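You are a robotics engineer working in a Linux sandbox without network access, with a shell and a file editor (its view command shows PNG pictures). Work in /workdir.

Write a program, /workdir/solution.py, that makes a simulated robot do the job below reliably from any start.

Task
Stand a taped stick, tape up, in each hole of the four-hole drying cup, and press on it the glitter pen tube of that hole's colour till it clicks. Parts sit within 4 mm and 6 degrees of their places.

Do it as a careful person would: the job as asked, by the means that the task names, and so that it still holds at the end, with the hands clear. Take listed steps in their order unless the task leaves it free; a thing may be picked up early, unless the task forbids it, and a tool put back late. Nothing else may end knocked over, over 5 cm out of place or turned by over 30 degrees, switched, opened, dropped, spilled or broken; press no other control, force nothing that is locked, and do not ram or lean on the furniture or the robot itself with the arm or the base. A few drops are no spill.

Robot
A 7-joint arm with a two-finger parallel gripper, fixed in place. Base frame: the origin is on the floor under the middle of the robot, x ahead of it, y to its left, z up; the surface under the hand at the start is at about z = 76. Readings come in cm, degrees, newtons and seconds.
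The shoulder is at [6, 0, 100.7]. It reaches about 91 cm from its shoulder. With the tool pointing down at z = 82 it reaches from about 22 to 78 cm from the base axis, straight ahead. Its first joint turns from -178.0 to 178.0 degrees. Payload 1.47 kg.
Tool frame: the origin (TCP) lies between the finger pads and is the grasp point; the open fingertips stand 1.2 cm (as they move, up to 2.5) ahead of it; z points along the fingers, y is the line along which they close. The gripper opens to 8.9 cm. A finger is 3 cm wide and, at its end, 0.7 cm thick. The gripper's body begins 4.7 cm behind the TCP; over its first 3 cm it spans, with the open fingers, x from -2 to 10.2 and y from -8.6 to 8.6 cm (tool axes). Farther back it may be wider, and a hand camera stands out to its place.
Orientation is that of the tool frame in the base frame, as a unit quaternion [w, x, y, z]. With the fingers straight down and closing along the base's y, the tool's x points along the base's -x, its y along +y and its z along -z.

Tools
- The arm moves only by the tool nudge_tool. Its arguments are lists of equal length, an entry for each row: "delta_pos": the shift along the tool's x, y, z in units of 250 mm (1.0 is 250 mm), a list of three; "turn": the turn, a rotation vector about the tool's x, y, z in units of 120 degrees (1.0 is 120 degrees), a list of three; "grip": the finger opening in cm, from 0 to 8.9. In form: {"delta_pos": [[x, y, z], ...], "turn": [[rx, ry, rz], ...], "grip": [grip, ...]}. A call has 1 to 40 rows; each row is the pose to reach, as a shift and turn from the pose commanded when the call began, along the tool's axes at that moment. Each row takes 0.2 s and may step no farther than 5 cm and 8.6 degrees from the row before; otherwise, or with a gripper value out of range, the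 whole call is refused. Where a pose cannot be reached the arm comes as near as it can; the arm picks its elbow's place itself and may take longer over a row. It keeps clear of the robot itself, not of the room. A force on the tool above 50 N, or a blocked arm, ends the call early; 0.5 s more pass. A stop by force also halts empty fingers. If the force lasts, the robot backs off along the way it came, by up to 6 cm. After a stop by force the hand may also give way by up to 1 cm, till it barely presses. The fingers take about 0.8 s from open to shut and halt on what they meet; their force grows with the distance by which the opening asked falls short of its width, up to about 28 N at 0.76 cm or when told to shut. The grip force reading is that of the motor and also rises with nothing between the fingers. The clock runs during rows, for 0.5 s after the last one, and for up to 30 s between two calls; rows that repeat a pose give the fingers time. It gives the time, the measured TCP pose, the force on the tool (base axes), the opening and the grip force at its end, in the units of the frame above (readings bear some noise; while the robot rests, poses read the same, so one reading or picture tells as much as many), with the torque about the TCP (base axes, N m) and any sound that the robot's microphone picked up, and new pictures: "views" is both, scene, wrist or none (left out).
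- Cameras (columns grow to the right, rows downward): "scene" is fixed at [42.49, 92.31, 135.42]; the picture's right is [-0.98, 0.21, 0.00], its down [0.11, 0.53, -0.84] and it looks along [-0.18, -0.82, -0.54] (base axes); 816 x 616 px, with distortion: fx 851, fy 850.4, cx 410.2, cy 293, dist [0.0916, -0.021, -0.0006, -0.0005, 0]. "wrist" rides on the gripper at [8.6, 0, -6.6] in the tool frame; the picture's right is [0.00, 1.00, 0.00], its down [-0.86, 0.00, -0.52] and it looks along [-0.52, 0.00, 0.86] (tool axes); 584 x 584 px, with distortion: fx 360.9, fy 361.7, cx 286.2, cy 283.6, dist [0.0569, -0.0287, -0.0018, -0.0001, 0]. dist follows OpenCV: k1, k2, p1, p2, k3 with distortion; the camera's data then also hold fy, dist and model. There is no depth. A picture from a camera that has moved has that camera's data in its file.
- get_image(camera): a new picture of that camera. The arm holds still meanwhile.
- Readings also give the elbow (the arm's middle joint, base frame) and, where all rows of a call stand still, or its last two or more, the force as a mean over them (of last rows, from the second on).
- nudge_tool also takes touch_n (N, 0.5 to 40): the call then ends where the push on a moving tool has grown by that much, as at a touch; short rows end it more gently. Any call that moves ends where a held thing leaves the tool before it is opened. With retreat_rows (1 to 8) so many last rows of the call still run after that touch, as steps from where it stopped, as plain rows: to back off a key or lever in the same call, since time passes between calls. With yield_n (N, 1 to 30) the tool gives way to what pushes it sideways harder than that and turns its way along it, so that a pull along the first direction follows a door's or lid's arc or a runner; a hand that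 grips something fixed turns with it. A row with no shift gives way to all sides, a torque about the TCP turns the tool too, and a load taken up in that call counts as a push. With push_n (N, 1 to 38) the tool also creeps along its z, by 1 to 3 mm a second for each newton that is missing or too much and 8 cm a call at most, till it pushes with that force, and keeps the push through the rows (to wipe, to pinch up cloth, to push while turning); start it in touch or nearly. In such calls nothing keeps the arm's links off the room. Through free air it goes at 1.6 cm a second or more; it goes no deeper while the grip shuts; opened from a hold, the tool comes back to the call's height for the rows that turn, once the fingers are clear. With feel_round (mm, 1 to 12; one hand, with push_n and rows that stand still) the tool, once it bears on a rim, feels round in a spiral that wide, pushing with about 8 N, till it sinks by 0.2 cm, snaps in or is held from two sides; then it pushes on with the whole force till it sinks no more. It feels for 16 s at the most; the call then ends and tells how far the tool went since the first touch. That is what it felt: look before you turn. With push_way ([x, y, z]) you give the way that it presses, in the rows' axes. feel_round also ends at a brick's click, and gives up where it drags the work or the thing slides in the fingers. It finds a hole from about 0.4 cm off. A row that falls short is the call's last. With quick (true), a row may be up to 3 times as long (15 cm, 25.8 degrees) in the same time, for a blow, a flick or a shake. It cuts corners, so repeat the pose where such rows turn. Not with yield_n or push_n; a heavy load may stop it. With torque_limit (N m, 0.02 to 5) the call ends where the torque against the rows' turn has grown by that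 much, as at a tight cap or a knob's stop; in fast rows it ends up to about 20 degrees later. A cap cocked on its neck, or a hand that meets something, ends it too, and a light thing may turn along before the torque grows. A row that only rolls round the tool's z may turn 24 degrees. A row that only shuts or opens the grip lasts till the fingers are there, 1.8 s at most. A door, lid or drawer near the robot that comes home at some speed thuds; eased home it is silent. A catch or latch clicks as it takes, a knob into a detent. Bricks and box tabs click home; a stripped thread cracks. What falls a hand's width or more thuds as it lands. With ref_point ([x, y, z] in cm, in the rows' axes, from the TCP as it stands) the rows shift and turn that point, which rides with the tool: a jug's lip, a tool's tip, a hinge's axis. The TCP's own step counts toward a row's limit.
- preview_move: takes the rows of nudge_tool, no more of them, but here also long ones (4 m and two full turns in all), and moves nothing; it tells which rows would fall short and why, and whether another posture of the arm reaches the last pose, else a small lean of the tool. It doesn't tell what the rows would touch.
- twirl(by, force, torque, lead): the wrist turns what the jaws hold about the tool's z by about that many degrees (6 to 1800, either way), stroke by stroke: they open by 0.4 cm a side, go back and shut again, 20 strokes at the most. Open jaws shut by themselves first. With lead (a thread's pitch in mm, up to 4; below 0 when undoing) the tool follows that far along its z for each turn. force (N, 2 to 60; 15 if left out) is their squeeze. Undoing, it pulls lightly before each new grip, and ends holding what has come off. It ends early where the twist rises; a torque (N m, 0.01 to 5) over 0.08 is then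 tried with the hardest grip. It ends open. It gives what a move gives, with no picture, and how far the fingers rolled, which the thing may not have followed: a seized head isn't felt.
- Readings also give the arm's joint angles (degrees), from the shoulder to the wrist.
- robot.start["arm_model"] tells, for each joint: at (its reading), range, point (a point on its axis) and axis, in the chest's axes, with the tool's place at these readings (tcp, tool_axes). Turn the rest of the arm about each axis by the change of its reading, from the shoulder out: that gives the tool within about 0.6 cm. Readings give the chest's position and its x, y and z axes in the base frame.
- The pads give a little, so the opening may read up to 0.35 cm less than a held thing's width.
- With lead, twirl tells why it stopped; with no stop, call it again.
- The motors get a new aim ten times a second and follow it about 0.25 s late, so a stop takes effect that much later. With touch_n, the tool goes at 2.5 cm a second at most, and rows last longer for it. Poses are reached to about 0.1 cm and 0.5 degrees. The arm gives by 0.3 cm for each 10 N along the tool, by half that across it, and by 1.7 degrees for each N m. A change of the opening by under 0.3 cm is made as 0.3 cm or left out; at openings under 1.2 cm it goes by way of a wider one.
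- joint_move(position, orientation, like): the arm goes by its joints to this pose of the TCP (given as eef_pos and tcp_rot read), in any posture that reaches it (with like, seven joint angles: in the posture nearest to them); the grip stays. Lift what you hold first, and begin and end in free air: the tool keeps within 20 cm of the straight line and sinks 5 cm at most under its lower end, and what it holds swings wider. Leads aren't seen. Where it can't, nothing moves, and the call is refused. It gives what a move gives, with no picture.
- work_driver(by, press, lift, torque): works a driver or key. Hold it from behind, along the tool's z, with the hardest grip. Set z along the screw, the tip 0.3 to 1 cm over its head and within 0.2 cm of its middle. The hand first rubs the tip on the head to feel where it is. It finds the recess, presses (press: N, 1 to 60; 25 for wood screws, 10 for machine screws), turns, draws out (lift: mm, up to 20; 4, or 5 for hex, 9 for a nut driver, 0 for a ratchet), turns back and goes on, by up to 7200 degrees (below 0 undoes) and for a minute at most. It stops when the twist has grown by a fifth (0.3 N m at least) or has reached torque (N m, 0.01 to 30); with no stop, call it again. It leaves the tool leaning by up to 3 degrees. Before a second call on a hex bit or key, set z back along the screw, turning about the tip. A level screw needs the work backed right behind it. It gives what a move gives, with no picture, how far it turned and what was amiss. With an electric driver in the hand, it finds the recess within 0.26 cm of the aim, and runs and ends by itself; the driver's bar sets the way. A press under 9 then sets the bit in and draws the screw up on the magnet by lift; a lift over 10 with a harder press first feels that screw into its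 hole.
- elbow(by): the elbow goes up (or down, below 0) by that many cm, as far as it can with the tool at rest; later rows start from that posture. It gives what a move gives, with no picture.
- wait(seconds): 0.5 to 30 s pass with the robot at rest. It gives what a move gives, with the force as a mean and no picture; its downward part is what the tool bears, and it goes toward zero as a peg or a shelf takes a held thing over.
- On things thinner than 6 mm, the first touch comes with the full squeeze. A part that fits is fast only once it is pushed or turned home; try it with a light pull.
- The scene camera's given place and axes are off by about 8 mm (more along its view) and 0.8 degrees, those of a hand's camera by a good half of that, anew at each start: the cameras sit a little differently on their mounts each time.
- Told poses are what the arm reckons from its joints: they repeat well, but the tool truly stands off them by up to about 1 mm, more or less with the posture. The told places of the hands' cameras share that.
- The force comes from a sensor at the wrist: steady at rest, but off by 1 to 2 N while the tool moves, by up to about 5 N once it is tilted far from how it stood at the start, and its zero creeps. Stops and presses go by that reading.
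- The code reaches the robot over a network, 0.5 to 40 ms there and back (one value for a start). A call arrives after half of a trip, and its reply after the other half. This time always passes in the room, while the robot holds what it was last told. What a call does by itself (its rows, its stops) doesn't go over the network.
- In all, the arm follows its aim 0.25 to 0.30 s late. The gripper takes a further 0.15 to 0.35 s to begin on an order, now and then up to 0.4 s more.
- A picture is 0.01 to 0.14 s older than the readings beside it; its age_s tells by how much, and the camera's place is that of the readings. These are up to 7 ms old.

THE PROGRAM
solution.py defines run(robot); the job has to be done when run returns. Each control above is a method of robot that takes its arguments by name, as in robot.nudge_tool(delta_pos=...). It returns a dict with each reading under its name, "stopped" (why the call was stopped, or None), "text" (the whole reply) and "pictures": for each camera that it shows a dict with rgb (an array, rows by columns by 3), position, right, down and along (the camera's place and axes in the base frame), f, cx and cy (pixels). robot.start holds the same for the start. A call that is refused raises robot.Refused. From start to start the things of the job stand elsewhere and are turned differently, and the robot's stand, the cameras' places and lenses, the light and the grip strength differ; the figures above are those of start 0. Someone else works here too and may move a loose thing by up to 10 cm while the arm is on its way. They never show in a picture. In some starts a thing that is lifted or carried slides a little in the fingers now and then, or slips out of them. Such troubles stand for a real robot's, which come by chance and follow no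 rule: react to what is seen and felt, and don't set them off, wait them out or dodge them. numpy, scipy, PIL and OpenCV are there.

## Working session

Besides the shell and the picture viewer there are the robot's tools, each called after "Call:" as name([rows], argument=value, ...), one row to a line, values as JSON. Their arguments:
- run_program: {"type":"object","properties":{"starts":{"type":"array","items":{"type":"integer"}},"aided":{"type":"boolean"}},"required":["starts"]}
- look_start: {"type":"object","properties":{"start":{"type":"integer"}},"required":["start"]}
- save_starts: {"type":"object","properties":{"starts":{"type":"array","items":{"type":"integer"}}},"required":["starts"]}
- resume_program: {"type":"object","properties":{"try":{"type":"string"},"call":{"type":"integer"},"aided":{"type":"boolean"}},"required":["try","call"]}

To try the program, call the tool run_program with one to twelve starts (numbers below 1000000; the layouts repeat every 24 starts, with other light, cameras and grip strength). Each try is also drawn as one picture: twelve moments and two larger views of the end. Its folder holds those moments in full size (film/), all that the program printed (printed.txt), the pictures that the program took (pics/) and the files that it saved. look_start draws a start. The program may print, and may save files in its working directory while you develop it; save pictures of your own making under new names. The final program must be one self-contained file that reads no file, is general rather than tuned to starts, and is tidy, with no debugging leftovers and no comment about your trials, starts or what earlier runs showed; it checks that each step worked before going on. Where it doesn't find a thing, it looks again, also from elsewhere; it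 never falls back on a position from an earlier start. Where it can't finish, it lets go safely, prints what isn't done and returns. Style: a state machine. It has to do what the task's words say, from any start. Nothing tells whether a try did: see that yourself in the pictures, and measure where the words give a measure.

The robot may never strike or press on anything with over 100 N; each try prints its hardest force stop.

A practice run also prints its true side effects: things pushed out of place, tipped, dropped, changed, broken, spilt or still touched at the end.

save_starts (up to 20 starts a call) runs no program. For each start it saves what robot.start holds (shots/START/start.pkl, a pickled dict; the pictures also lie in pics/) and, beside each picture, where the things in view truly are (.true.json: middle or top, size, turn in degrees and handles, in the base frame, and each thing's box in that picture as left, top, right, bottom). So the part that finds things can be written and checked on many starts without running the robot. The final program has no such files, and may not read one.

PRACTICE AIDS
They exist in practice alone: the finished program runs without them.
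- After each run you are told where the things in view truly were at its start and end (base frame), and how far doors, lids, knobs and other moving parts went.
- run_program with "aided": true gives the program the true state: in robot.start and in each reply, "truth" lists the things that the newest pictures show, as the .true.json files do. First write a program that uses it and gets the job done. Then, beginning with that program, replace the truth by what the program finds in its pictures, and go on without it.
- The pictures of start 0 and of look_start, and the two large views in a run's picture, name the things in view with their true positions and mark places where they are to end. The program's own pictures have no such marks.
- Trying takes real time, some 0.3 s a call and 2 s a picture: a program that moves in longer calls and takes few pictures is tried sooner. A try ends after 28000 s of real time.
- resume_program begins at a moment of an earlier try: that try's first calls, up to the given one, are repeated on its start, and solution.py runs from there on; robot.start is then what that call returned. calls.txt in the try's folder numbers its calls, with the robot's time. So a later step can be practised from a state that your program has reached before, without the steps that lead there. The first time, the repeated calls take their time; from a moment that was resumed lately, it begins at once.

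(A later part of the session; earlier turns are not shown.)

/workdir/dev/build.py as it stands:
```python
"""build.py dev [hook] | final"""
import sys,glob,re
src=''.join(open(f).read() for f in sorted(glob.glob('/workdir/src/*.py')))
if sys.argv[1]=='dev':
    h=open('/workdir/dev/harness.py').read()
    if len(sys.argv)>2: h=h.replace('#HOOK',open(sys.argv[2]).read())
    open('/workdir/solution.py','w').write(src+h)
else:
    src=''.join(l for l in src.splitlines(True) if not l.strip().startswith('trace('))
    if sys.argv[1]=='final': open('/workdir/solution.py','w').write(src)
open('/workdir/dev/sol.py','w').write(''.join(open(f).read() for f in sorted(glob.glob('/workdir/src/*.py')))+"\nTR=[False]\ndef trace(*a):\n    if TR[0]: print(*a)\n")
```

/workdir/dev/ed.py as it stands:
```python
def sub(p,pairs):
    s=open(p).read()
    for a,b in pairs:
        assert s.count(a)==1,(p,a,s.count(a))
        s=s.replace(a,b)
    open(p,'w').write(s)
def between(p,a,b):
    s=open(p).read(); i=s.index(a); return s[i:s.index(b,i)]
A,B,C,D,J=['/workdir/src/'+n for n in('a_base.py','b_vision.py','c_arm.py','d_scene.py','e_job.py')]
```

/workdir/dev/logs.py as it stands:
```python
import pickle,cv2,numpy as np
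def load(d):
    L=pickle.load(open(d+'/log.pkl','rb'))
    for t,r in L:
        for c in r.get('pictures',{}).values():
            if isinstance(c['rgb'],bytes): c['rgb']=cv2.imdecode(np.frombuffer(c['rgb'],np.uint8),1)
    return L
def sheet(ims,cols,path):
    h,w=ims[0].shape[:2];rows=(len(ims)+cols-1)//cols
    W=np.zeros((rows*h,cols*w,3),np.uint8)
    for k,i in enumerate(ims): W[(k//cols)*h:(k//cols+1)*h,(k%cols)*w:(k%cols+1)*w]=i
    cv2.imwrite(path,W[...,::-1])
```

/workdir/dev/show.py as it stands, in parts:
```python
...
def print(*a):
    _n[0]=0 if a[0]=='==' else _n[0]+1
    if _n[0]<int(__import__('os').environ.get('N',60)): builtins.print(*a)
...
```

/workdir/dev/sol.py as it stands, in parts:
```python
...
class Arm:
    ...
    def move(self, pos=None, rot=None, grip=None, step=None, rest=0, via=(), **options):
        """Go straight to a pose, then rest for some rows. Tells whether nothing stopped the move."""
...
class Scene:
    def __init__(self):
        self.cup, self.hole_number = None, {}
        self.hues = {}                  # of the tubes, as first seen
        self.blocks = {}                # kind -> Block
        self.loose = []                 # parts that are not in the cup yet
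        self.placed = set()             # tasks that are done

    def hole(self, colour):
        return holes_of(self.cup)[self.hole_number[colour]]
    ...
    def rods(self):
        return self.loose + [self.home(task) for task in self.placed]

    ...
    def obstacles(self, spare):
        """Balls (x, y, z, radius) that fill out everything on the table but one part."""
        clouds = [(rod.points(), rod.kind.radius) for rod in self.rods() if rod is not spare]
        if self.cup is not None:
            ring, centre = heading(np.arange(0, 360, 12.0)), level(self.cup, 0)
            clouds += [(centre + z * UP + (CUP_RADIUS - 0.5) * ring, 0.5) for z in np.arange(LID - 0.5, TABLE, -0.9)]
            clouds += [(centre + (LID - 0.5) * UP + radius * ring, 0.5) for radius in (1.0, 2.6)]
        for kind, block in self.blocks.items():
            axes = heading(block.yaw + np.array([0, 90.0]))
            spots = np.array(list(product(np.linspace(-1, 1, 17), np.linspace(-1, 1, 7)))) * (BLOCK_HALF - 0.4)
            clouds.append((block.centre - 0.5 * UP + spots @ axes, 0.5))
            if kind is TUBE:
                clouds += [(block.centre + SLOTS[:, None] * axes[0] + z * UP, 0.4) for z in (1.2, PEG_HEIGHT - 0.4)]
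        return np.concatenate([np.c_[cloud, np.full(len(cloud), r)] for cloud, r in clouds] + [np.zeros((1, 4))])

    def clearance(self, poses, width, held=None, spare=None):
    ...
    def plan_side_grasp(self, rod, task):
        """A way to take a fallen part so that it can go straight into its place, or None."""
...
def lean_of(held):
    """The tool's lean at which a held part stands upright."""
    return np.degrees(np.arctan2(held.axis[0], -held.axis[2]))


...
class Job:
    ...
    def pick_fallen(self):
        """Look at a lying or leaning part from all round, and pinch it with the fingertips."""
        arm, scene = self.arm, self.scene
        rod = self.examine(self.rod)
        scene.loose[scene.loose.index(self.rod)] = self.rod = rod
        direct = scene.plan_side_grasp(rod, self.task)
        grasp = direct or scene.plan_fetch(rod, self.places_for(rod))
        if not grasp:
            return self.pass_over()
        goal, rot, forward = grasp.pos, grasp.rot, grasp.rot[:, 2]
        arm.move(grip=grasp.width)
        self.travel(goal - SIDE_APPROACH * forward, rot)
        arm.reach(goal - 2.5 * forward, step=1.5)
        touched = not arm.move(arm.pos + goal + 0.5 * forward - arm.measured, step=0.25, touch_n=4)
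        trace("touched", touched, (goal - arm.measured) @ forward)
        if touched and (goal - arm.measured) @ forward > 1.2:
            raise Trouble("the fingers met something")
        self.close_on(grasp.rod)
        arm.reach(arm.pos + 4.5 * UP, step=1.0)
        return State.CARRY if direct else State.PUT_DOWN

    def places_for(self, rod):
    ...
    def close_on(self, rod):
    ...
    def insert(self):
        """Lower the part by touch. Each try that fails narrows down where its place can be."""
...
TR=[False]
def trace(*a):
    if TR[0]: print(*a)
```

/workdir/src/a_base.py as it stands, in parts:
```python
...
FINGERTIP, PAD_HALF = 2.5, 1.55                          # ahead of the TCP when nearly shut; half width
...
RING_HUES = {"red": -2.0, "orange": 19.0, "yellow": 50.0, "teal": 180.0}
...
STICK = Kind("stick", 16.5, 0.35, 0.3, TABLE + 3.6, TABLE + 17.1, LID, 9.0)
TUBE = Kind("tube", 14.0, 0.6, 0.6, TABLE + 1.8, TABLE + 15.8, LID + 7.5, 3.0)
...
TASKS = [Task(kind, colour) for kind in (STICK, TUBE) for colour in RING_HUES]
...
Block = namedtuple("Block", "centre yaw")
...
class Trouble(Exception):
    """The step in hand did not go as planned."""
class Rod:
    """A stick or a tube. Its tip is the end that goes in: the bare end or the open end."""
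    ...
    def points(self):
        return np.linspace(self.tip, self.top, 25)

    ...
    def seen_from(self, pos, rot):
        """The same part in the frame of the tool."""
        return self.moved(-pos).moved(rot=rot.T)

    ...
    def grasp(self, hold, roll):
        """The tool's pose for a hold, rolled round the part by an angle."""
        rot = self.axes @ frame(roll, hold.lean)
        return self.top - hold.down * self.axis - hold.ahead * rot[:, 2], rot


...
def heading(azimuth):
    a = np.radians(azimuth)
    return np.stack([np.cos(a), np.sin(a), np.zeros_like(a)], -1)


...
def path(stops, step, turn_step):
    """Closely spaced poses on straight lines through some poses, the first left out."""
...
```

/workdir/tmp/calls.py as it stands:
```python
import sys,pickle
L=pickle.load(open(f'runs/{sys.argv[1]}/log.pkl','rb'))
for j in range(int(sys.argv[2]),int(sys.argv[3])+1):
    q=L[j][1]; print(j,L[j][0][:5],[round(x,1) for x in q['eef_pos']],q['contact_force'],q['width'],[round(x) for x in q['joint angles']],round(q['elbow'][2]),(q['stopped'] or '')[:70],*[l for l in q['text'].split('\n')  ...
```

Call:
run_program(starts=[48,49,50,53,56,72,73,74,75,76], aided=true)

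```text
start 48: the program ran to its end; ended at 537 s after 333 calls; force stops 0; side effects: none; picture: runs/034_start48/film.png
truly, at the start (base frame, cm): four-hole drying cup middle [39.3, 40.4, 81.6], turned -112.0 degrees; taped stick middle [17.6, 50.7, 84.8], turned -46.0 degrees; taped stick middle [20.5, 47.7, 84.8], turned -46.0 degrees; taped stick middle [23.5, 44.7, 84.8], turned -46.0 degrees; taped stick middle [26.4, 41.6, 84.8], turned -46.0 degrees; glitter pen tube middle [50.6, 23.3, 84.8], turned -33.0 degrees; glitter pen tube middle [43.6, 27.8, 84.8], turned -33.0 degrees; glitter pen tube middle [54.2, 21.0, 84.8], turned -33.0 degrees; glitter pen tube middle [47.1, 25.5, 84.8], turned -33.0 degrees; peg block middle [48.9, 24.4, 78.3], turned -33.0 degrees
truly, at the end (base frame, cm): four-hole drying cup middle [39.3, 40.4, 81.6], turned -112.0 degrees; taped stick middle [40.3, 37.8, 86.5], turned -31.0 degrees; taped stick middle [36.5, 39.3, 86.4], turned -40.0 degrees; taped stick middle [38.1, 43.1, 86.4], turned -61.0 degrees; taped stick middle [41.9, 41.6, 86.4], turned -61.0 degrees; glitter pen tube middle [41.9, 41.6, 98.7], turned 94.0 degrees; glitter pen tube middle [40.4, 37.9, 98.7], turned 22.0 degrees; glitter pen tube middle [36.5, 39.3, 98.7], turned -5.0 degrees; glitter pen tube middle [38.1, 43.1, 98.7], turned 49.0 degrees; stick block middle [22.0, 46.2, 77.8], turned -46.0 degrees; peg block middle [48.8, 24.3, 78.3], turned -33.0 degrees
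truly, parts that move: scale tare button slides from 0 (shut) to 2 (open) mm: -0 at the start, -0 to -0 on the way, -0 at the end
CARRY: the part slipped out of the fingers
All four sticks stand in the cup with their tubes on.

start 49: the program ran to its end; ended at 558 s after 344 calls; force stops 0; side effects: none; picture: runs/034_start49/film.png
truly, at the start (base frame, cm): four-hole drying cup middle [45.3, 29.7, 81.6], turned -100.0 degrees; taped stick middle [28.4, 46.9, 84.8], turned -56.0 degrees; taped stick middle [30.8, 43.4, 84.8], turned -56.0 degrees; taped stick middle [33.1, 39.9, 84.8], turned -56.0 degrees; taped stick middle [35.5, 36.5, 84.8], turned -56.0 degrees; glitter pen tube middle [64.4, 14.2, 84.8], turned -21.0 degrees; glitter pen tube middle [56.5, 17.3, 84.8], turned -21.0 degrees; glitter pen tube middle [68.3, 12.7, 84.8], turned -21.0 degrees; glitter pen tube middle [60.5, 15.7, 84.8], turned -21.0 degrees; peg block middle [62.4, 15.0, 78.3], turned -21.0 degrees; stick block middle [32.0, 41.7, 77.8], turned -56.0 degrees
truly, at the end (base frame, cm): four-hole drying cup middle [45.3, 29.7, 81.6], turned -100.0 degrees; taped stick middle [43.6, 32.0, 86.4], turned -94.0 degrees; taped stick middle [42.9, 28.0, 86.4], turned 71.0 degrees; taped stick middle [47.6, 31.3, 86.4], turned -69.0 degrees; glitter pen tube middle [47.6, 31.3, 98.7], turned 33.0 degrees; glitter pen tube middle [46.9, 27.3, 98.7], turned 24.0 degrees; glitter pen tube middle [42.9, 28.1, 98.7], turned 19.0 degrees; glitter pen tube middle [43.6, 32.0, 98.7], turned -101.0 degrees; stick block middle [31.9, 41.7, 77.8], turned -56.0 degrees
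truly, parts that move: scale tare button slides from 0 (shut) to 2 (open) mm: -0 at the start, -0 to -0 on the way, -0 at the end
CARRY: the part slipped out of the fingers
All four sticks stand in the cup with their tubes on.

start 50: the program ran to its end; ended at 505 s after 315 calls; force stops 0; side effects: none; picture: runs/034_start50/film.png
truly, at the start (base frame, cm): four-hole drying cup middle [49.1, 33.6, 81.6], turned 13.0 degrees; taped stick middle [36.2, 53.9, 84.8], turned -71.0 degrees; taped stick middle [37.6, 49.9, 84.8], turned -71.0 degrees; taped stick middle [39.0, 45.9, 84.8], turned -71.0 degrees; taped stick middle [40.4, 42.0, 84.8], turned -71.0 degrees; glitter pen tube middle [65.5, 19.2, 84.8], turned -68.0 degrees; glitter pen tube middle [62.3, 27.0, 84.8], turned -68.0 degrees; glitter pen tube middle [67.1, 15.3, 84.8], turned -68.0 degrees; glitter pen tube middle [63.9, 23.1, 84.8], turned -68.0 degrees; stick block middle [38.3, 47.9, 77.8], turned -71.0 degrees
truly, at the end (base frame, cm): four-hole drying cup middle [49.1, 33.8, 81.6], turned 10.0 degrees; taped stick middle [46.7, 35.4, 86.4], turned -133.0 degrees; taped stick middle [47.4, 31.4, 86.4], turned -89.0 degrees; taped stick middle [50.9, 36.2, 86.5], turned -152.0 degrees; taped stick middle [51.4, 32.1, 86.4], turned -89.0 degrees; glitter pen tube middle [46.8, 35.4, 98.7], turned 16.0 degrees; glitter pen tube middle [51.1, 36.2, 98.7], turned -26.0 degrees; glitter pen tube middle [51.4, 32.1, 98.7], turned -1.0 degrees; glitter pen tube middle [47.4, 31.5, 98.7], turned -52.0 degrees; stick block middle [38.8, 47.5, 77.8], turned -69.0 degrees
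truly, parts that move: scale tare button slides from 0 (shut) to 2 (open) mm: -0 at the start, -0 to -0 on the way, -0 at the end
CARRY: the part slipped out of the fingers
The part has shifted in the fingers.
All four sticks stand in the cup with their tubes on.

start 53: the program ran to its end; ended at 483 s after 313 calls; force stops 0; side effects: dry stick on the floor; picture: runs/034_start53/film.png
truly, at the start (base frame, cm): four-hole drying cup middle [40.1, 36.5, 81.6], turned -131.0 degrees; taped stick middle [23.0, 54.0, 84.8], turned -23.0 degrees; taped stick middle [26.9, 52.4, 84.8], turned -23.0 degrees; taped stick middle [30.7, 50.7, 84.8], turned -23.0 degrees; taped stick middle [34.6, 49.0, 84.8], turned -23.0 degrees; glitter pen tube middle [59.4, 25.5, 84.8], turned -55.0 degrees; glitter pen tube middle [54.5, 32.3, 84.8], turned -55.0 degrees; glitter pen tube middle [61.8, 22.0, 84.8], turned -55.0 degrees; glitter pen tube middle [57.0, 28.9, 84.8], turned -55.0 degrees; peg block middle [58.2, 27.2, 78.3], turned -55.0 degrees
truly, at the end (base frame, cm): four-hole drying cup middle [40.1, 36.5, 81.6], turned -131.0 degrees; taped stick middle [40.2, 33.6, 86.4], turned -66.0 degrees; taped stick middle [39.8, 39.4, 86.4], turned -101.0 degrees; taped stick middle [2.4, 37.1, 0.4], turned -81.0 degrees; taped stick middle [42.9, 36.7, 86.4], turned -68.0 degrees; glitter pen tube middle [42.9, 36.7, 98.7], turned 9.0 degrees; glitter pen tube middle [40.3, 33.7, 98.7], turned -43.0 degrees; glitter pen tube middle [61.8, 22.0, 84.8], turned -54.0 degrees; glitter pen tube middle [39.8, 39.4, 98.7], turned 41.0 degrees; stick block middle [28.8, 51.6, 77.8], turned -24.0 degrees
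truly, parts that move: scale tare button slides from 0 (shut) to 2 (open) mm: -0 at the start, -0 to -0 on the way, -0 at the end
CARRY: the part slipped out of the fingers
Not done: stick of the red hole, tube of the red hole

start 56: the program ran to its end; ended at 481 s after 309 calls; force stops 0; side effects: none; picture: runs/034_start56/film.png
truly, at the start (base frame, cm): four-hole drying cup middle [46.7, 46.6, 81.6], turned 169.0 degrees; taped stick middle [27.0, 60.5, 84.8], turned -40.0 degrees; taped stick middle [30.2, 57.9, 84.8], turned -40.0 degrees; taped stick middle [33.4, 55.2, 84.8], turned -40.0 degrees; taped stick middle [36.7, 52.5, 84.8], turned -40.0 degrees; glitter pen tube middle [65.0, 36.1, 84.8], turned -23.0 degrees; glitter pen tube middle [57.3, 39.4, 84.8], turned -23.0 degrees; glitter pen tube middle [68.9, 34.5, 84.8], turned -23.0 degrees; glitter pen tube middle [61.1, 37.8, 84.8], turned -23.0 degrees
truly, at the end (base frame, cm): four-hole drying cup middle [46.7, 46.6, 81.6], turned 169.0 degrees; taped stick middle [44.3, 45.0, 86.4], turned -61.0 degrees; taped stick middle [45.1, 49.0, 86.4], turned -98.0 degrees; taped stick middle [48.3, 44.2, 86.4], turned -72.0 degrees; taped stick middle [49.1, 48.2, 86.4], turned -66.0 degrees; glitter pen tube middle [48.3, 44.2, 98.7], turned 6.0 degrees; glitter pen tube middle [44.3, 45.1, 98.7], turned -12.0 degrees; glitter pen tube middle [45.1, 48.9, 98.7], turned -60.0 degrees; glitter pen tube middle [49.1, 48.2, 98.7], turned 50.0 degrees; stick block middle [31.8, 56.6, 77.8], turned -40.0 degrees
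truly, parts that move: scale tare button slides from 0 (shut) to 2 (open) mm: -0 at the start, -0 to -0 on the way, -0 at the end
CARRY: the part slipped out of the fingers
All four sticks stand in the cup with their tubes on.

start 72: the program ran to its end; ended at 1221 s after 721 calls; force stops 0; side effects: none; picture: runs/034_start72/film.png
truly, at the start (base frame, cm): four-hole drying cup middle [39.3, 40.4, 81.6], turned -112.0 degrees; taped stick middle [17.6, 50.7, 84.8], turned -46.0 degrees; taped stick middle [20.5, 47.7, 84.8], turned -46.0 degrees; taped stick middle [23.5, 44.7, 84.8], turned -46.0 degrees; taped stick middle [26.4, 41.6, 84.8], turned -46.0 degrees; glitter pen tube middle [50.6, 23.3, 84.8], turned -33.0 degrees; glitter pen tube middle [43.6, 27.8, 84.8], turned -33.0 degrees; glitter pen tube middle [54.2, 21.0, 84.8], turned -33.0 degrees; glitter pen tube middle [47.1, 25.5, 84.8], turned -33.0 degrees; peg block middle [48.9, 24.4, 78.3], turned -33.0 degrees
truly, at the end (base frame, cm): four-hole drying cup middle [39.3, 40.4, 81.6], turned -112.0 degrees; taped stick middle [40.3, 37.7, 86.4], turned -75.0 degrees; taped stick middle [38.1, 43.1, 86.4], turned -93.0 degrees; taped stick middle [36.6, 39.3, 86.4], turned -99.0 degrees; taped stick middle [41.9, 41.5, 86.4], turned -58.0 degrees; glitter pen tube middle [41.9, 41.5, 98.7], turned 63.0 degrees; glitter pen tube middle [40.4, 37.8, 98.7], turned -23.0 degrees; glitter pen tube middle [51.1, 38.2, 76.6], turned -41.0 degrees; glitter pen tube middle [38.1, 43.1, 98.7], turned 49.0 degrees; stick block middle [22.3, 46.0, 77.8], turned -46.0 degrees; peg block middle [48.9, 24.4, 78.3], turned -33.0 degrees
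truly, parts that move: scale tare button slides from 0 (shut) to 2 (open) mm: -0 at the start, -0 to -0 on the way, -0 at the end
CARRY: the part slipped out of the fingers
The part has shifted in the fingers.
GAUGE: the part slipped out of the fingers
CARRY: the part slipped out of the fingers
PICK_FALLEN: the fingers did not close on the part
PICK_FALLEN: the fingers did not close on the part
PICK_FALLEN: the fingers did not close on the part
PICK_FALLEN: the fingers did not close on the part
PICK_FALLEN: the fingers did not close on the part
PICK_FALLEN: the fingers did not close on the part
PICK_FALLEN: the fingers did not close on the part
Not done: tube of the red hole

start 73: the program ran to its end; ended at 544 s after 342 calls; force stops 0; side effects: none; picture: runs/034_start73/film.png
truly, at the start (base frame, cm): four-hole drying cup middle [45.3, 29.7, 81.6], turned -100.0 degrees; taped stick middle [28.4, 46.9, 84.8], turned -56.0 degrees; taped stick middle [30.8, 43.4, 84.8], turned -56.0 degrees; taped stick middle [33.1, 39.9, 84.8], turned -56.0 degrees; taped stick middle [35.5, 36.5, 84.8], turned -56.0 degrees; glitter pen tube middle [64.4, 14.2, 84.8], turned -21.0 degrees; glitter pen tube middle [56.5, 17.3, 84.8], turned -21.0 degrees; glitter pen tube middle [68.3, 12.7, 84.8], turned -21.0 degrees; glitter pen tube middle [60.5, 15.7, 84.8], turned -21.0 degrees; stick block middle [32.0, 41.7, 77.8], turned -56.0 degrees
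truly, at the end (base frame, cm): four-hole drying cup middle [45.3, 29.7, 81.6], turned -100.0 degrees; taped stick middle [42.9, 28.0, 86.4], turned -23.0 degrees; taped stick middle [43.6, 32.0, 86.4], turned -89.0 degrees; taped stick middle [46.9, 27.3, 86.4], turned -76.0 degrees; taped stick middle [47.6, 31.4, 86.4], turned -69.0 degrees; glitter pen tube middle [47.6, 31.4, 98.7], turned 34.0 degrees; glitter pen tube middle [46.9, 27.3, 98.7], turned 25.0 degrees; glitter pen tube middle [42.9, 28.0, 98.7], turned 19.0 degrees; glitter pen tube middle [43.6, 32.0, 98.7], turned -56.0 degrees; stick block middle [32.0, 41.6, 77.8], turned -56.0 degrees
truly, parts that move: scale tare button slides from 0 (shut) to 2 (open) mm: -0 at the start, -0 to -0 on the way, -0 at the end
CARRY: the part slipped out of the fingers
All four sticks stand in the cup with their tubes on.

start 74: the program ran to its end; ended at 541 s after 329 calls; force stops 0; side effects: none; picture: runs/034_start74/film.png
truly, at the start (base frame, cm): four-hole drying cup middle [49.1, 33.6, 81.6], turned 13.0 degrees; taped stick middle [36.2, 53.9, 84.8], turned -71.0 degrees; taped stick middle [37.6, 49.9, 84.8], turned -71.0 degrees; taped stick middle [39.0, 45.9, 84.8], turned -71.0 degrees; taped stick middle [40.4, 42.0, 84.8], turned -71.0 degrees; glitter pen tube middle [65.5, 19.2, 84.8], turned -68.0 degrees; glitter pen tube middle [62.3, 27.0, 84.8], turned -68.0 degrees; glitter pen tube middle [67.1, 15.3, 84.8], turned -68.0 degrees; glitter pen tube middle [63.9, 23.1, 84.8], turned -68.0 degrees; stick block middle [38.3, 47.9, 77.8], turned -71.0 degrees
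truly, at the end (base frame, cm): four-hole drying cup middle [49.1, 33.6, 81.6], turned 13.0 degrees; taped stick middle [46.5, 35.1, 86.4], turned -94.0 degrees; taped stick middle [47.4, 31.2, 86.4], turned -92.0 degrees; taped stick middle [50.5, 36.0, 86.4], turned -132.0 degrees; taped stick middle [51.5, 32.1, 86.4], turned -86.0 degrees; glitter pen tube middle [46.5, 35.1, 98.7], turned 31.0 degrees; glitter pen tube middle [50.5, 36.0, 98.7], turned -25.0 degrees; glitter pen tube middle [51.5, 32.1, 98.7], turned -1.0 degrees; glitter pen tube middle [47.5, 31.2, 98.7], turned -53.0 degrees; stick block middle [38.3, 47.9, 77.8], turned -71.0 degrees
truly, parts that move: scale tare button slides from 0 (shut) to 2 (open) mm: -0 at the start, -0 to -0 on the way, -0 at the end
CARRY: the part slipped out of the fingers
All four sticks stand in the cup with their tubes on.

start 75: the program ran to its end; ended at 536 s after 334 calls; force stops 0; side effects: none; picture: runs/034_start75/film.png
truly, at the start (base frame, cm): four-hole drying cup middle [54.8, 45.6, 81.6], turned 167.0 degrees; taped stick middle [34.7, 57.9, 84.8], turned -47.0 degrees; taped stick middle [37.6, 54.9, 84.8], turned -47.0 degrees; taped stick middle [40.4, 51.8, 84.8], turned -47.0 degrees; taped stick middle [43.3, 48.7, 84.8], turned -47.0 degrees; glitter pen tube middle [70.1, 26.1, 84.8], turned -32.0 degrees; glitter pen tube middle [62.9, 30.5, 84.8], turned -32.0 degrees; glitter pen tube middle [73.6, 23.9, 84.8], turned -32.0 degrees; glitter pen tube middle [66.5, 28.3, 84.8], turned -32.0 degrees
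truly, at the end (base frame, cm): four-hole drying cup middle [54.8, 45.6, 81.6], turned 167.0 degrees; taped stick middle [53.1, 48.0, 86.4], turned -94.0 degrees; taped stick middle [56.3, 43.1, 86.4], turned -82.0 degrees; taped stick middle [57.2, 47.1, 86.4], turned -60.0 degrees; taped stick middle [52.3, 44.0, 86.4], turned -78.0 degrees; glitter pen tube middle [56.3, 43.1, 98.7], turned 2.0 degrees; glitter pen tube middle [52.3, 44.0, 98.7], turned -47.0 degrees; glitter pen tube middle [53.1, 48.0, 98.7], turned -65.0 degrees; glitter pen tube middle [57.2, 47.1, 98.7], turned 31.0 degrees; stick block middle [39.1, 53.3, 77.8], turned -47.0 degrees
truly, parts that move: scale tare button slides from 0 (shut) to 2 (open) mm: -0 at the start, -0 to -0 on the way, -0 at the end
CARRY: the part slipped out of the fingers
All four sticks stand in the cup with their tubes on.

start 76: the program ran to its end; ended at 471 s after 293 calls; force stops 0; side effects: dry stick on the floor; picture: runs/034_start76/film.png
truly, at the start (base frame, cm): four-hole drying cup middle [58.0, 39.8, 81.6], turned 106.0 degrees; taped stick middle [36.5, 51.2, 84.8], turned -24.0 degrees; taped stick middle [40.4, 49.5, 84.8], turned -24.0 degrees; taped stick middle [44.2, 47.8, 84.8], turned -24.0 degrees; taped stick middle [48.1, 46.1, 84.8], turned -24.0 degrees; glitter pen tube middle [64.9, 17.4, 84.8], turned -65.0 degrees; glitter pen tube middle [61.3, 25.0, 84.8], turned -65.0 degrees; glitter pen tube middle [66.7, 13.6, 84.8], turned -65.0 degrees; glitter pen tube middle [63.1, 21.2, 84.8], turned -65.0 degrees; peg block middle [64.0, 19.3, 78.3], turned -65.0 degrees
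truly, at the end (base frame, cm): four-hole drying cup middle [58.0, 39.8, 81.6], turned 106.0 degrees; taped stick middle [55.4, 41.2, 86.5], turned -41.0 degrees; taped stick middle [12.9, 86.1, 0.4], turned -149.0 degrees; taped stick middle [60.5, 38.3, 86.4], turned -85.0 degrees; glitter pen tube middle [64.9, 17.4, 84.8], turned -65.0 degrees; glitter pen tube middle [55.5, 41.3, 98.7], turned -49.0 degrees; glitter pen tube middle [59.3, 42.3, 98.7], turned -113.0 degrees; glitter pen tube middle [60.5, 38.3, 98.7], turned 71.0 degrees; stick block middle [42.3, 48.6, 77.8], turned -24.0 degrees
truly, parts that move: scale tare button slides from 0 (shut) to 2 (open) mm: -0 at the start, -0 to -0 on the way, -0 at the end
CARRY: the part slipped out of the fingers
Not done: stick of the teal hole, tube of the teal hole
```

```bash
cd /workdir && N=42 python dev/show.py runs/034_start72 | cut -c1-150; k=$(grep -m1 "did not close" runs/034_start72/out.txt | cut -d' ' -f1); python tmp/calls.py 034_start72 $((k-4)) $((k+1)) | cut -c1-150
```

```text
== runs/034_start72
73 ! the part slipped out of the fingers ('stick', 'yellow')
108 EVENT stopped in row 5: the held thing left the tool; the commanded pose is now the measured one ['heard: thud'] [36.68, 52.76, 113.73]
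108 ! the part slipped out of the fingers ('stick', 'yellow')
132 nothing 0.29
210 PICK_FALLEN ('stick', 'red')
226 examined [40.6 57.8 76.5] 0.80 | err [0.1  0.06 0.09] az 55 tilt 90.1 true yaw -35.0 tilt 90
226 side grasp 90 2.30 6.00
231 touched True -0.00
239 in hand False
246 probe [-0. -0.  0.] Probe.HOME [0.0, 0.7, -0.2]
249 untangle [  51.4    3.3   31.   143.5 -103.3   83.2  146.8] [ 87.  -31.  -21.9 113.4 -17.   71.2  13.6]
333 EVENT stopped in row 6: the held thing left the tool; the commanded pose is now the measured one ['heard: thud'] [45.4, 30.04, 111.13]
333 ! the part slipped out of the fingers ('tube', 'red')
357 PICK_FALLEN ('tube', 'red')
372 examined [52.2 37.3 76.6] 0.66 | err [0.05 0.02 0.05] az 51 tilt 89.6 true yaw 142.0 tilt 90
372 side grasp 90 1.70 1.60
377 touched True 1.01
378 ! the fingers did not close on the part ('tube', 'red')
403 PICK_FALLEN ('tube', 'red')
418 examined [52.  37.5 76.6] 0.67 | err [ 0.07 -0.02  0.03] az 51 tilt 89.8 true yaw 141.0 tilt 90
418 side grasp 90 1.70 1.60
423 touched True 1.00
424 ! the fingers did not close on the part ('tube', 'red')
482 PICK_FALLEN ('tube', 'red')
497 examined [51.7 37.7 76.6] 0.67 | err [-0.05 -0.01  0.03] az 51 tilt 89.8 true yaw 141.0 tilt 90
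497 side grasp 90 2.00 1.60
502 touched True 0.59
503 ! the fingers did not close on the part ('tube', 'red')
528 PICK_FALLEN ('tube', 'red')
543 examined [51.5 37.8 76.7] 0.66 | err [-0.01 -0.06  0.09] az 51 tilt 89.8 true yaw -39.0 tilt 90
543 side grasp 90 2.00 1.60
548 touched True 0.60
549 ! the fingers did not close on the part ('tube', 'red')
576 PICK_FALLEN ('tube', 'red')
591 examined [51.4 37.9 76.7] 0.67 | err [-0.01 -0.06  0.07] az 51 tilt 89.9 true yaw -39.0 tilt 90
591 side grasp 90 2.00 1.60
596 touched True 0.60
597 ! the fingers did not close on the part ('tube', 'red')
622 PICK_FALLEN ('tube', 'red')
637 examined [51.4 37.9 76.6] 0.68 | err [ 0.01 -0.08  0.03] az 50 tilt 90.0 true yaw 140.0 tilt 90
637 side grasp 90 2.00 1.60
   tubes at end z: [76.6, 98.7, 98.7, 98.7]
374 nudge [54.1, 40.2, 104.7] [-0.4, 0.0, -0.4] 2.31 [23, 37, 31, 56, -18, 92, -3] 121 
375 nudge [55.5, 41.5, 84.2] [-0.4, -0.3, 0.0] 2.31 [19, 46, 30, 77, -24, 64, 2] 118 
376 nudge [55.6, 41.4, 80.7] [-0.1, -0.4, -0.1] 2.31 [20, 48, 29, 78, -25, 60, 2] 117 
377 nudge [55.5, 41.5, 79.3] [-0.6, -0.2, 0.6] 2.31 [20, 50, 29, 78, -26, 58, 2] 116 stopped in row 9: the force on the tool changed by as much as was
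378 nudge [55.6, 41.5, 79.6] [-0.3, -0.4, 3.7] 0.0 [20, 50, 29, 78, -26, 59, 2] 116 
379 nudge [55.6, 41.6, 79.4] [-1.0, 0.2, 2.6] 1.21 [20, 50, 29, 78, -26, 58, 2] 116 
```

```bash
cd /workdir && python - <<'E'
import sys; sys.path.insert(0,'dev')
from ed import *
sub(D,[("""        self.placed = set()             # tasks that are done
""","""        self.placed = set()             # tasks that are done
        self.bumps = []                 # places where the fingertips met something that was not seen
"""),
("""        clouds = [(rod.points(), rod.kind.radius) for rod in self.rods() if rod is not spare]
""","""        clouds = [(rod.points(), rod.kind.radius) for rod in self.rods() if rod is not spare]
        clouds.append((np.reshape(self.bumps, (-1, 3)), 1.0))
"""),
("""        return np.concatenate([np.c_[cloud, np.full(len(cloud), r)] for cloud, r in clouds] + [np.zeros((1, 4))])
""","""        return np.concatenate([np.c_[cloud, np.full(len(cloud), r)] for cloud, r in clouds] + [np.zeros((1, 4))])
""")])
sub(J,[(between(J,"        touched = not arm.move(arm.pos + goal + 0.5","        self.close_on(grasp.rod)"),
"""        arm.move(arm.pos + goal + 0.5 * forward - arm.measured, step=0.25, touch_n=4)
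        short = (goal - arm.measured) @ forward
        trace("touched", short)
        if short > 0.45:
            scene.bumps.append(arm.measured + FINGERTIP * forward)
        if short > 1.2:
            raise Trouble("the fingers met something")
""")])
E
grep -h " touched " runs/0[23]*/out.txt | awk '{print $4}' | sort -n | tr '\n' ' ' | cut -c1-900; echo "SEED = None" > /tmp/h.py; python dev/build.py dev; cat runs/034_start72/calls.txt | sed -n 350,360p; grep -n "resume" dev/* -r | head -3
```

```text
-0.57 -0.56 -0.54 -0.52 -0.48 -0.48 -0.46 -0.45 -0.40 -0.37 -0.26 -0.20 -0.11 -0.10 -0.08 -0.08 -0.07 -0.06 -0.03 -0.03 -0.03 -0.01 -0.01 -0.01 -0.01 -0.00 -0.00 0.00 0.01 0.02 0.02 0.02 0.03 0.03 0.05 0.05 0.07 0.09 0.11 0.12 0.14 0.14 0.15 0.15 0.16 0.18 0.18 0.19 0.19 0.19 0.19 0.20 0.21 0.21 0.23 0.23 0.23 0.23 0.38 0.44 0.59 0.60 0.60 0.61 0.62 1.00 1.01 
350 566.7 s elbow
351 567.8 s nudge_tool
352 569.0 s nudge_tool
353 571.3 s nudge_tool
354 572.5 s nudge_tool
355 574.1 s nudge_tool
356 575.2 s nudge_tool
357 578.5 s nudge_tool
358 579.6 s nudge_tool
359 582.6 s nudge_tool
360 587.1 s nudge_tool
```

```bash
cd /workdir && ls dev; python dev/build.py none; cat > tmp/t72.py <<'E'
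import sys; sys.path.insert(0,'/workdir/dev')
from rec import *
S=Scene(); S.cup=np.array([39.3,40.4,-112.]); S.hole_number=dict(zip(RING_HUES,range(4)))
S.blocks={STICK:Block(np.array([22.3,46,79.6]),-46.),TUBE:Block(np.array([48.9,24.4,77.8]),-33.)}
S.placed=set(TASKS[:4])|{TASKS[5]}
rod=Rod(TUBE,np.array([52.2,37.3,76.6])+7*heading(51.),heading(51.),'red',0); S.loose=[rod]
sol.TR[0]=False
for i in range(4):
    g=S.plan_side_grasp(rod,TASKS[4])
    if not g: print('none'); break
    h=rod.seen_from(g.pos,g.rot); print(g.pos,lean_of(h),h.top)
    S.bumps.append(g.pos-1.0*g.rot[:,2]+FINGERTIP*g.rot[:,2])
E
python tmp/t72.py
```

```text
build.py
data.py
e1.py
e2.py
e3.py
e3b.py
e3c.py
e3q.py
ed.py
ev.py
harness.py
hook_drop.py
hook_move.py
hook_slide.py
hs.sh
kin.py
lib0.py
lib1.py
logs.py
mc.py
mk.sh
mont.py
rec.py
show.py
sol.py
summ.py
t1.py
v0.py
v1.py
v2.py
[55.6 41.5 78.3] 90.00000000000001 [ 1.6 -0.   1.7]
[53.71 39.17 78.3 ] 90.00000000000001 [ 4.6 -0.   1.7]
[51.89 36.91 78.3 ] 90.00000000000001 [ 7.5 -0.   1.7]
none
```

```bash
cd /workdir && python dev/build.py final && awk 'length>120{print FILENAME": "FNR}' solution.py; grep -c trace solution.py; python -m pyflakes solution.py 2>&1 | head; python - <<'E'
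import ast,re
s=open('/workdir/solution.py').read(); t=ast.parse(s)
names=[n.name for n in ast.walk(t) if isinstance(n,(ast.FunctionDef,ast.ClassDef))]+[x.id for n in t.body if isinstance(n,ast.Assign) for tg in n.targets for x in ast.walk(tg) if isinstance(x,ast.Name)]
print([n for n in names if len(re.findall(r'\b'+n+r'\b',s,re.I))<2], s.count('\n'))
for f in ast.walk(t):
    if isinstance(f,ast.FunctionDef):
        st={x.id for x in ast.walk(f) if isinstance(x,ast.Name) and isinstance(x.ctx,ast.Store)}|{a.arg for a in f.args.args}
        ld={x.id for x in ast.walk(f) if isinstance(x,ast.Name) and isinstance(x.ctx,ast.Load)}
        if st-ld-{'_'}: print(f.name,st-ld)
E
cp solution.py final_035.py
```

```text
0
python3.13: No module named pyflakes
[] 1650
```

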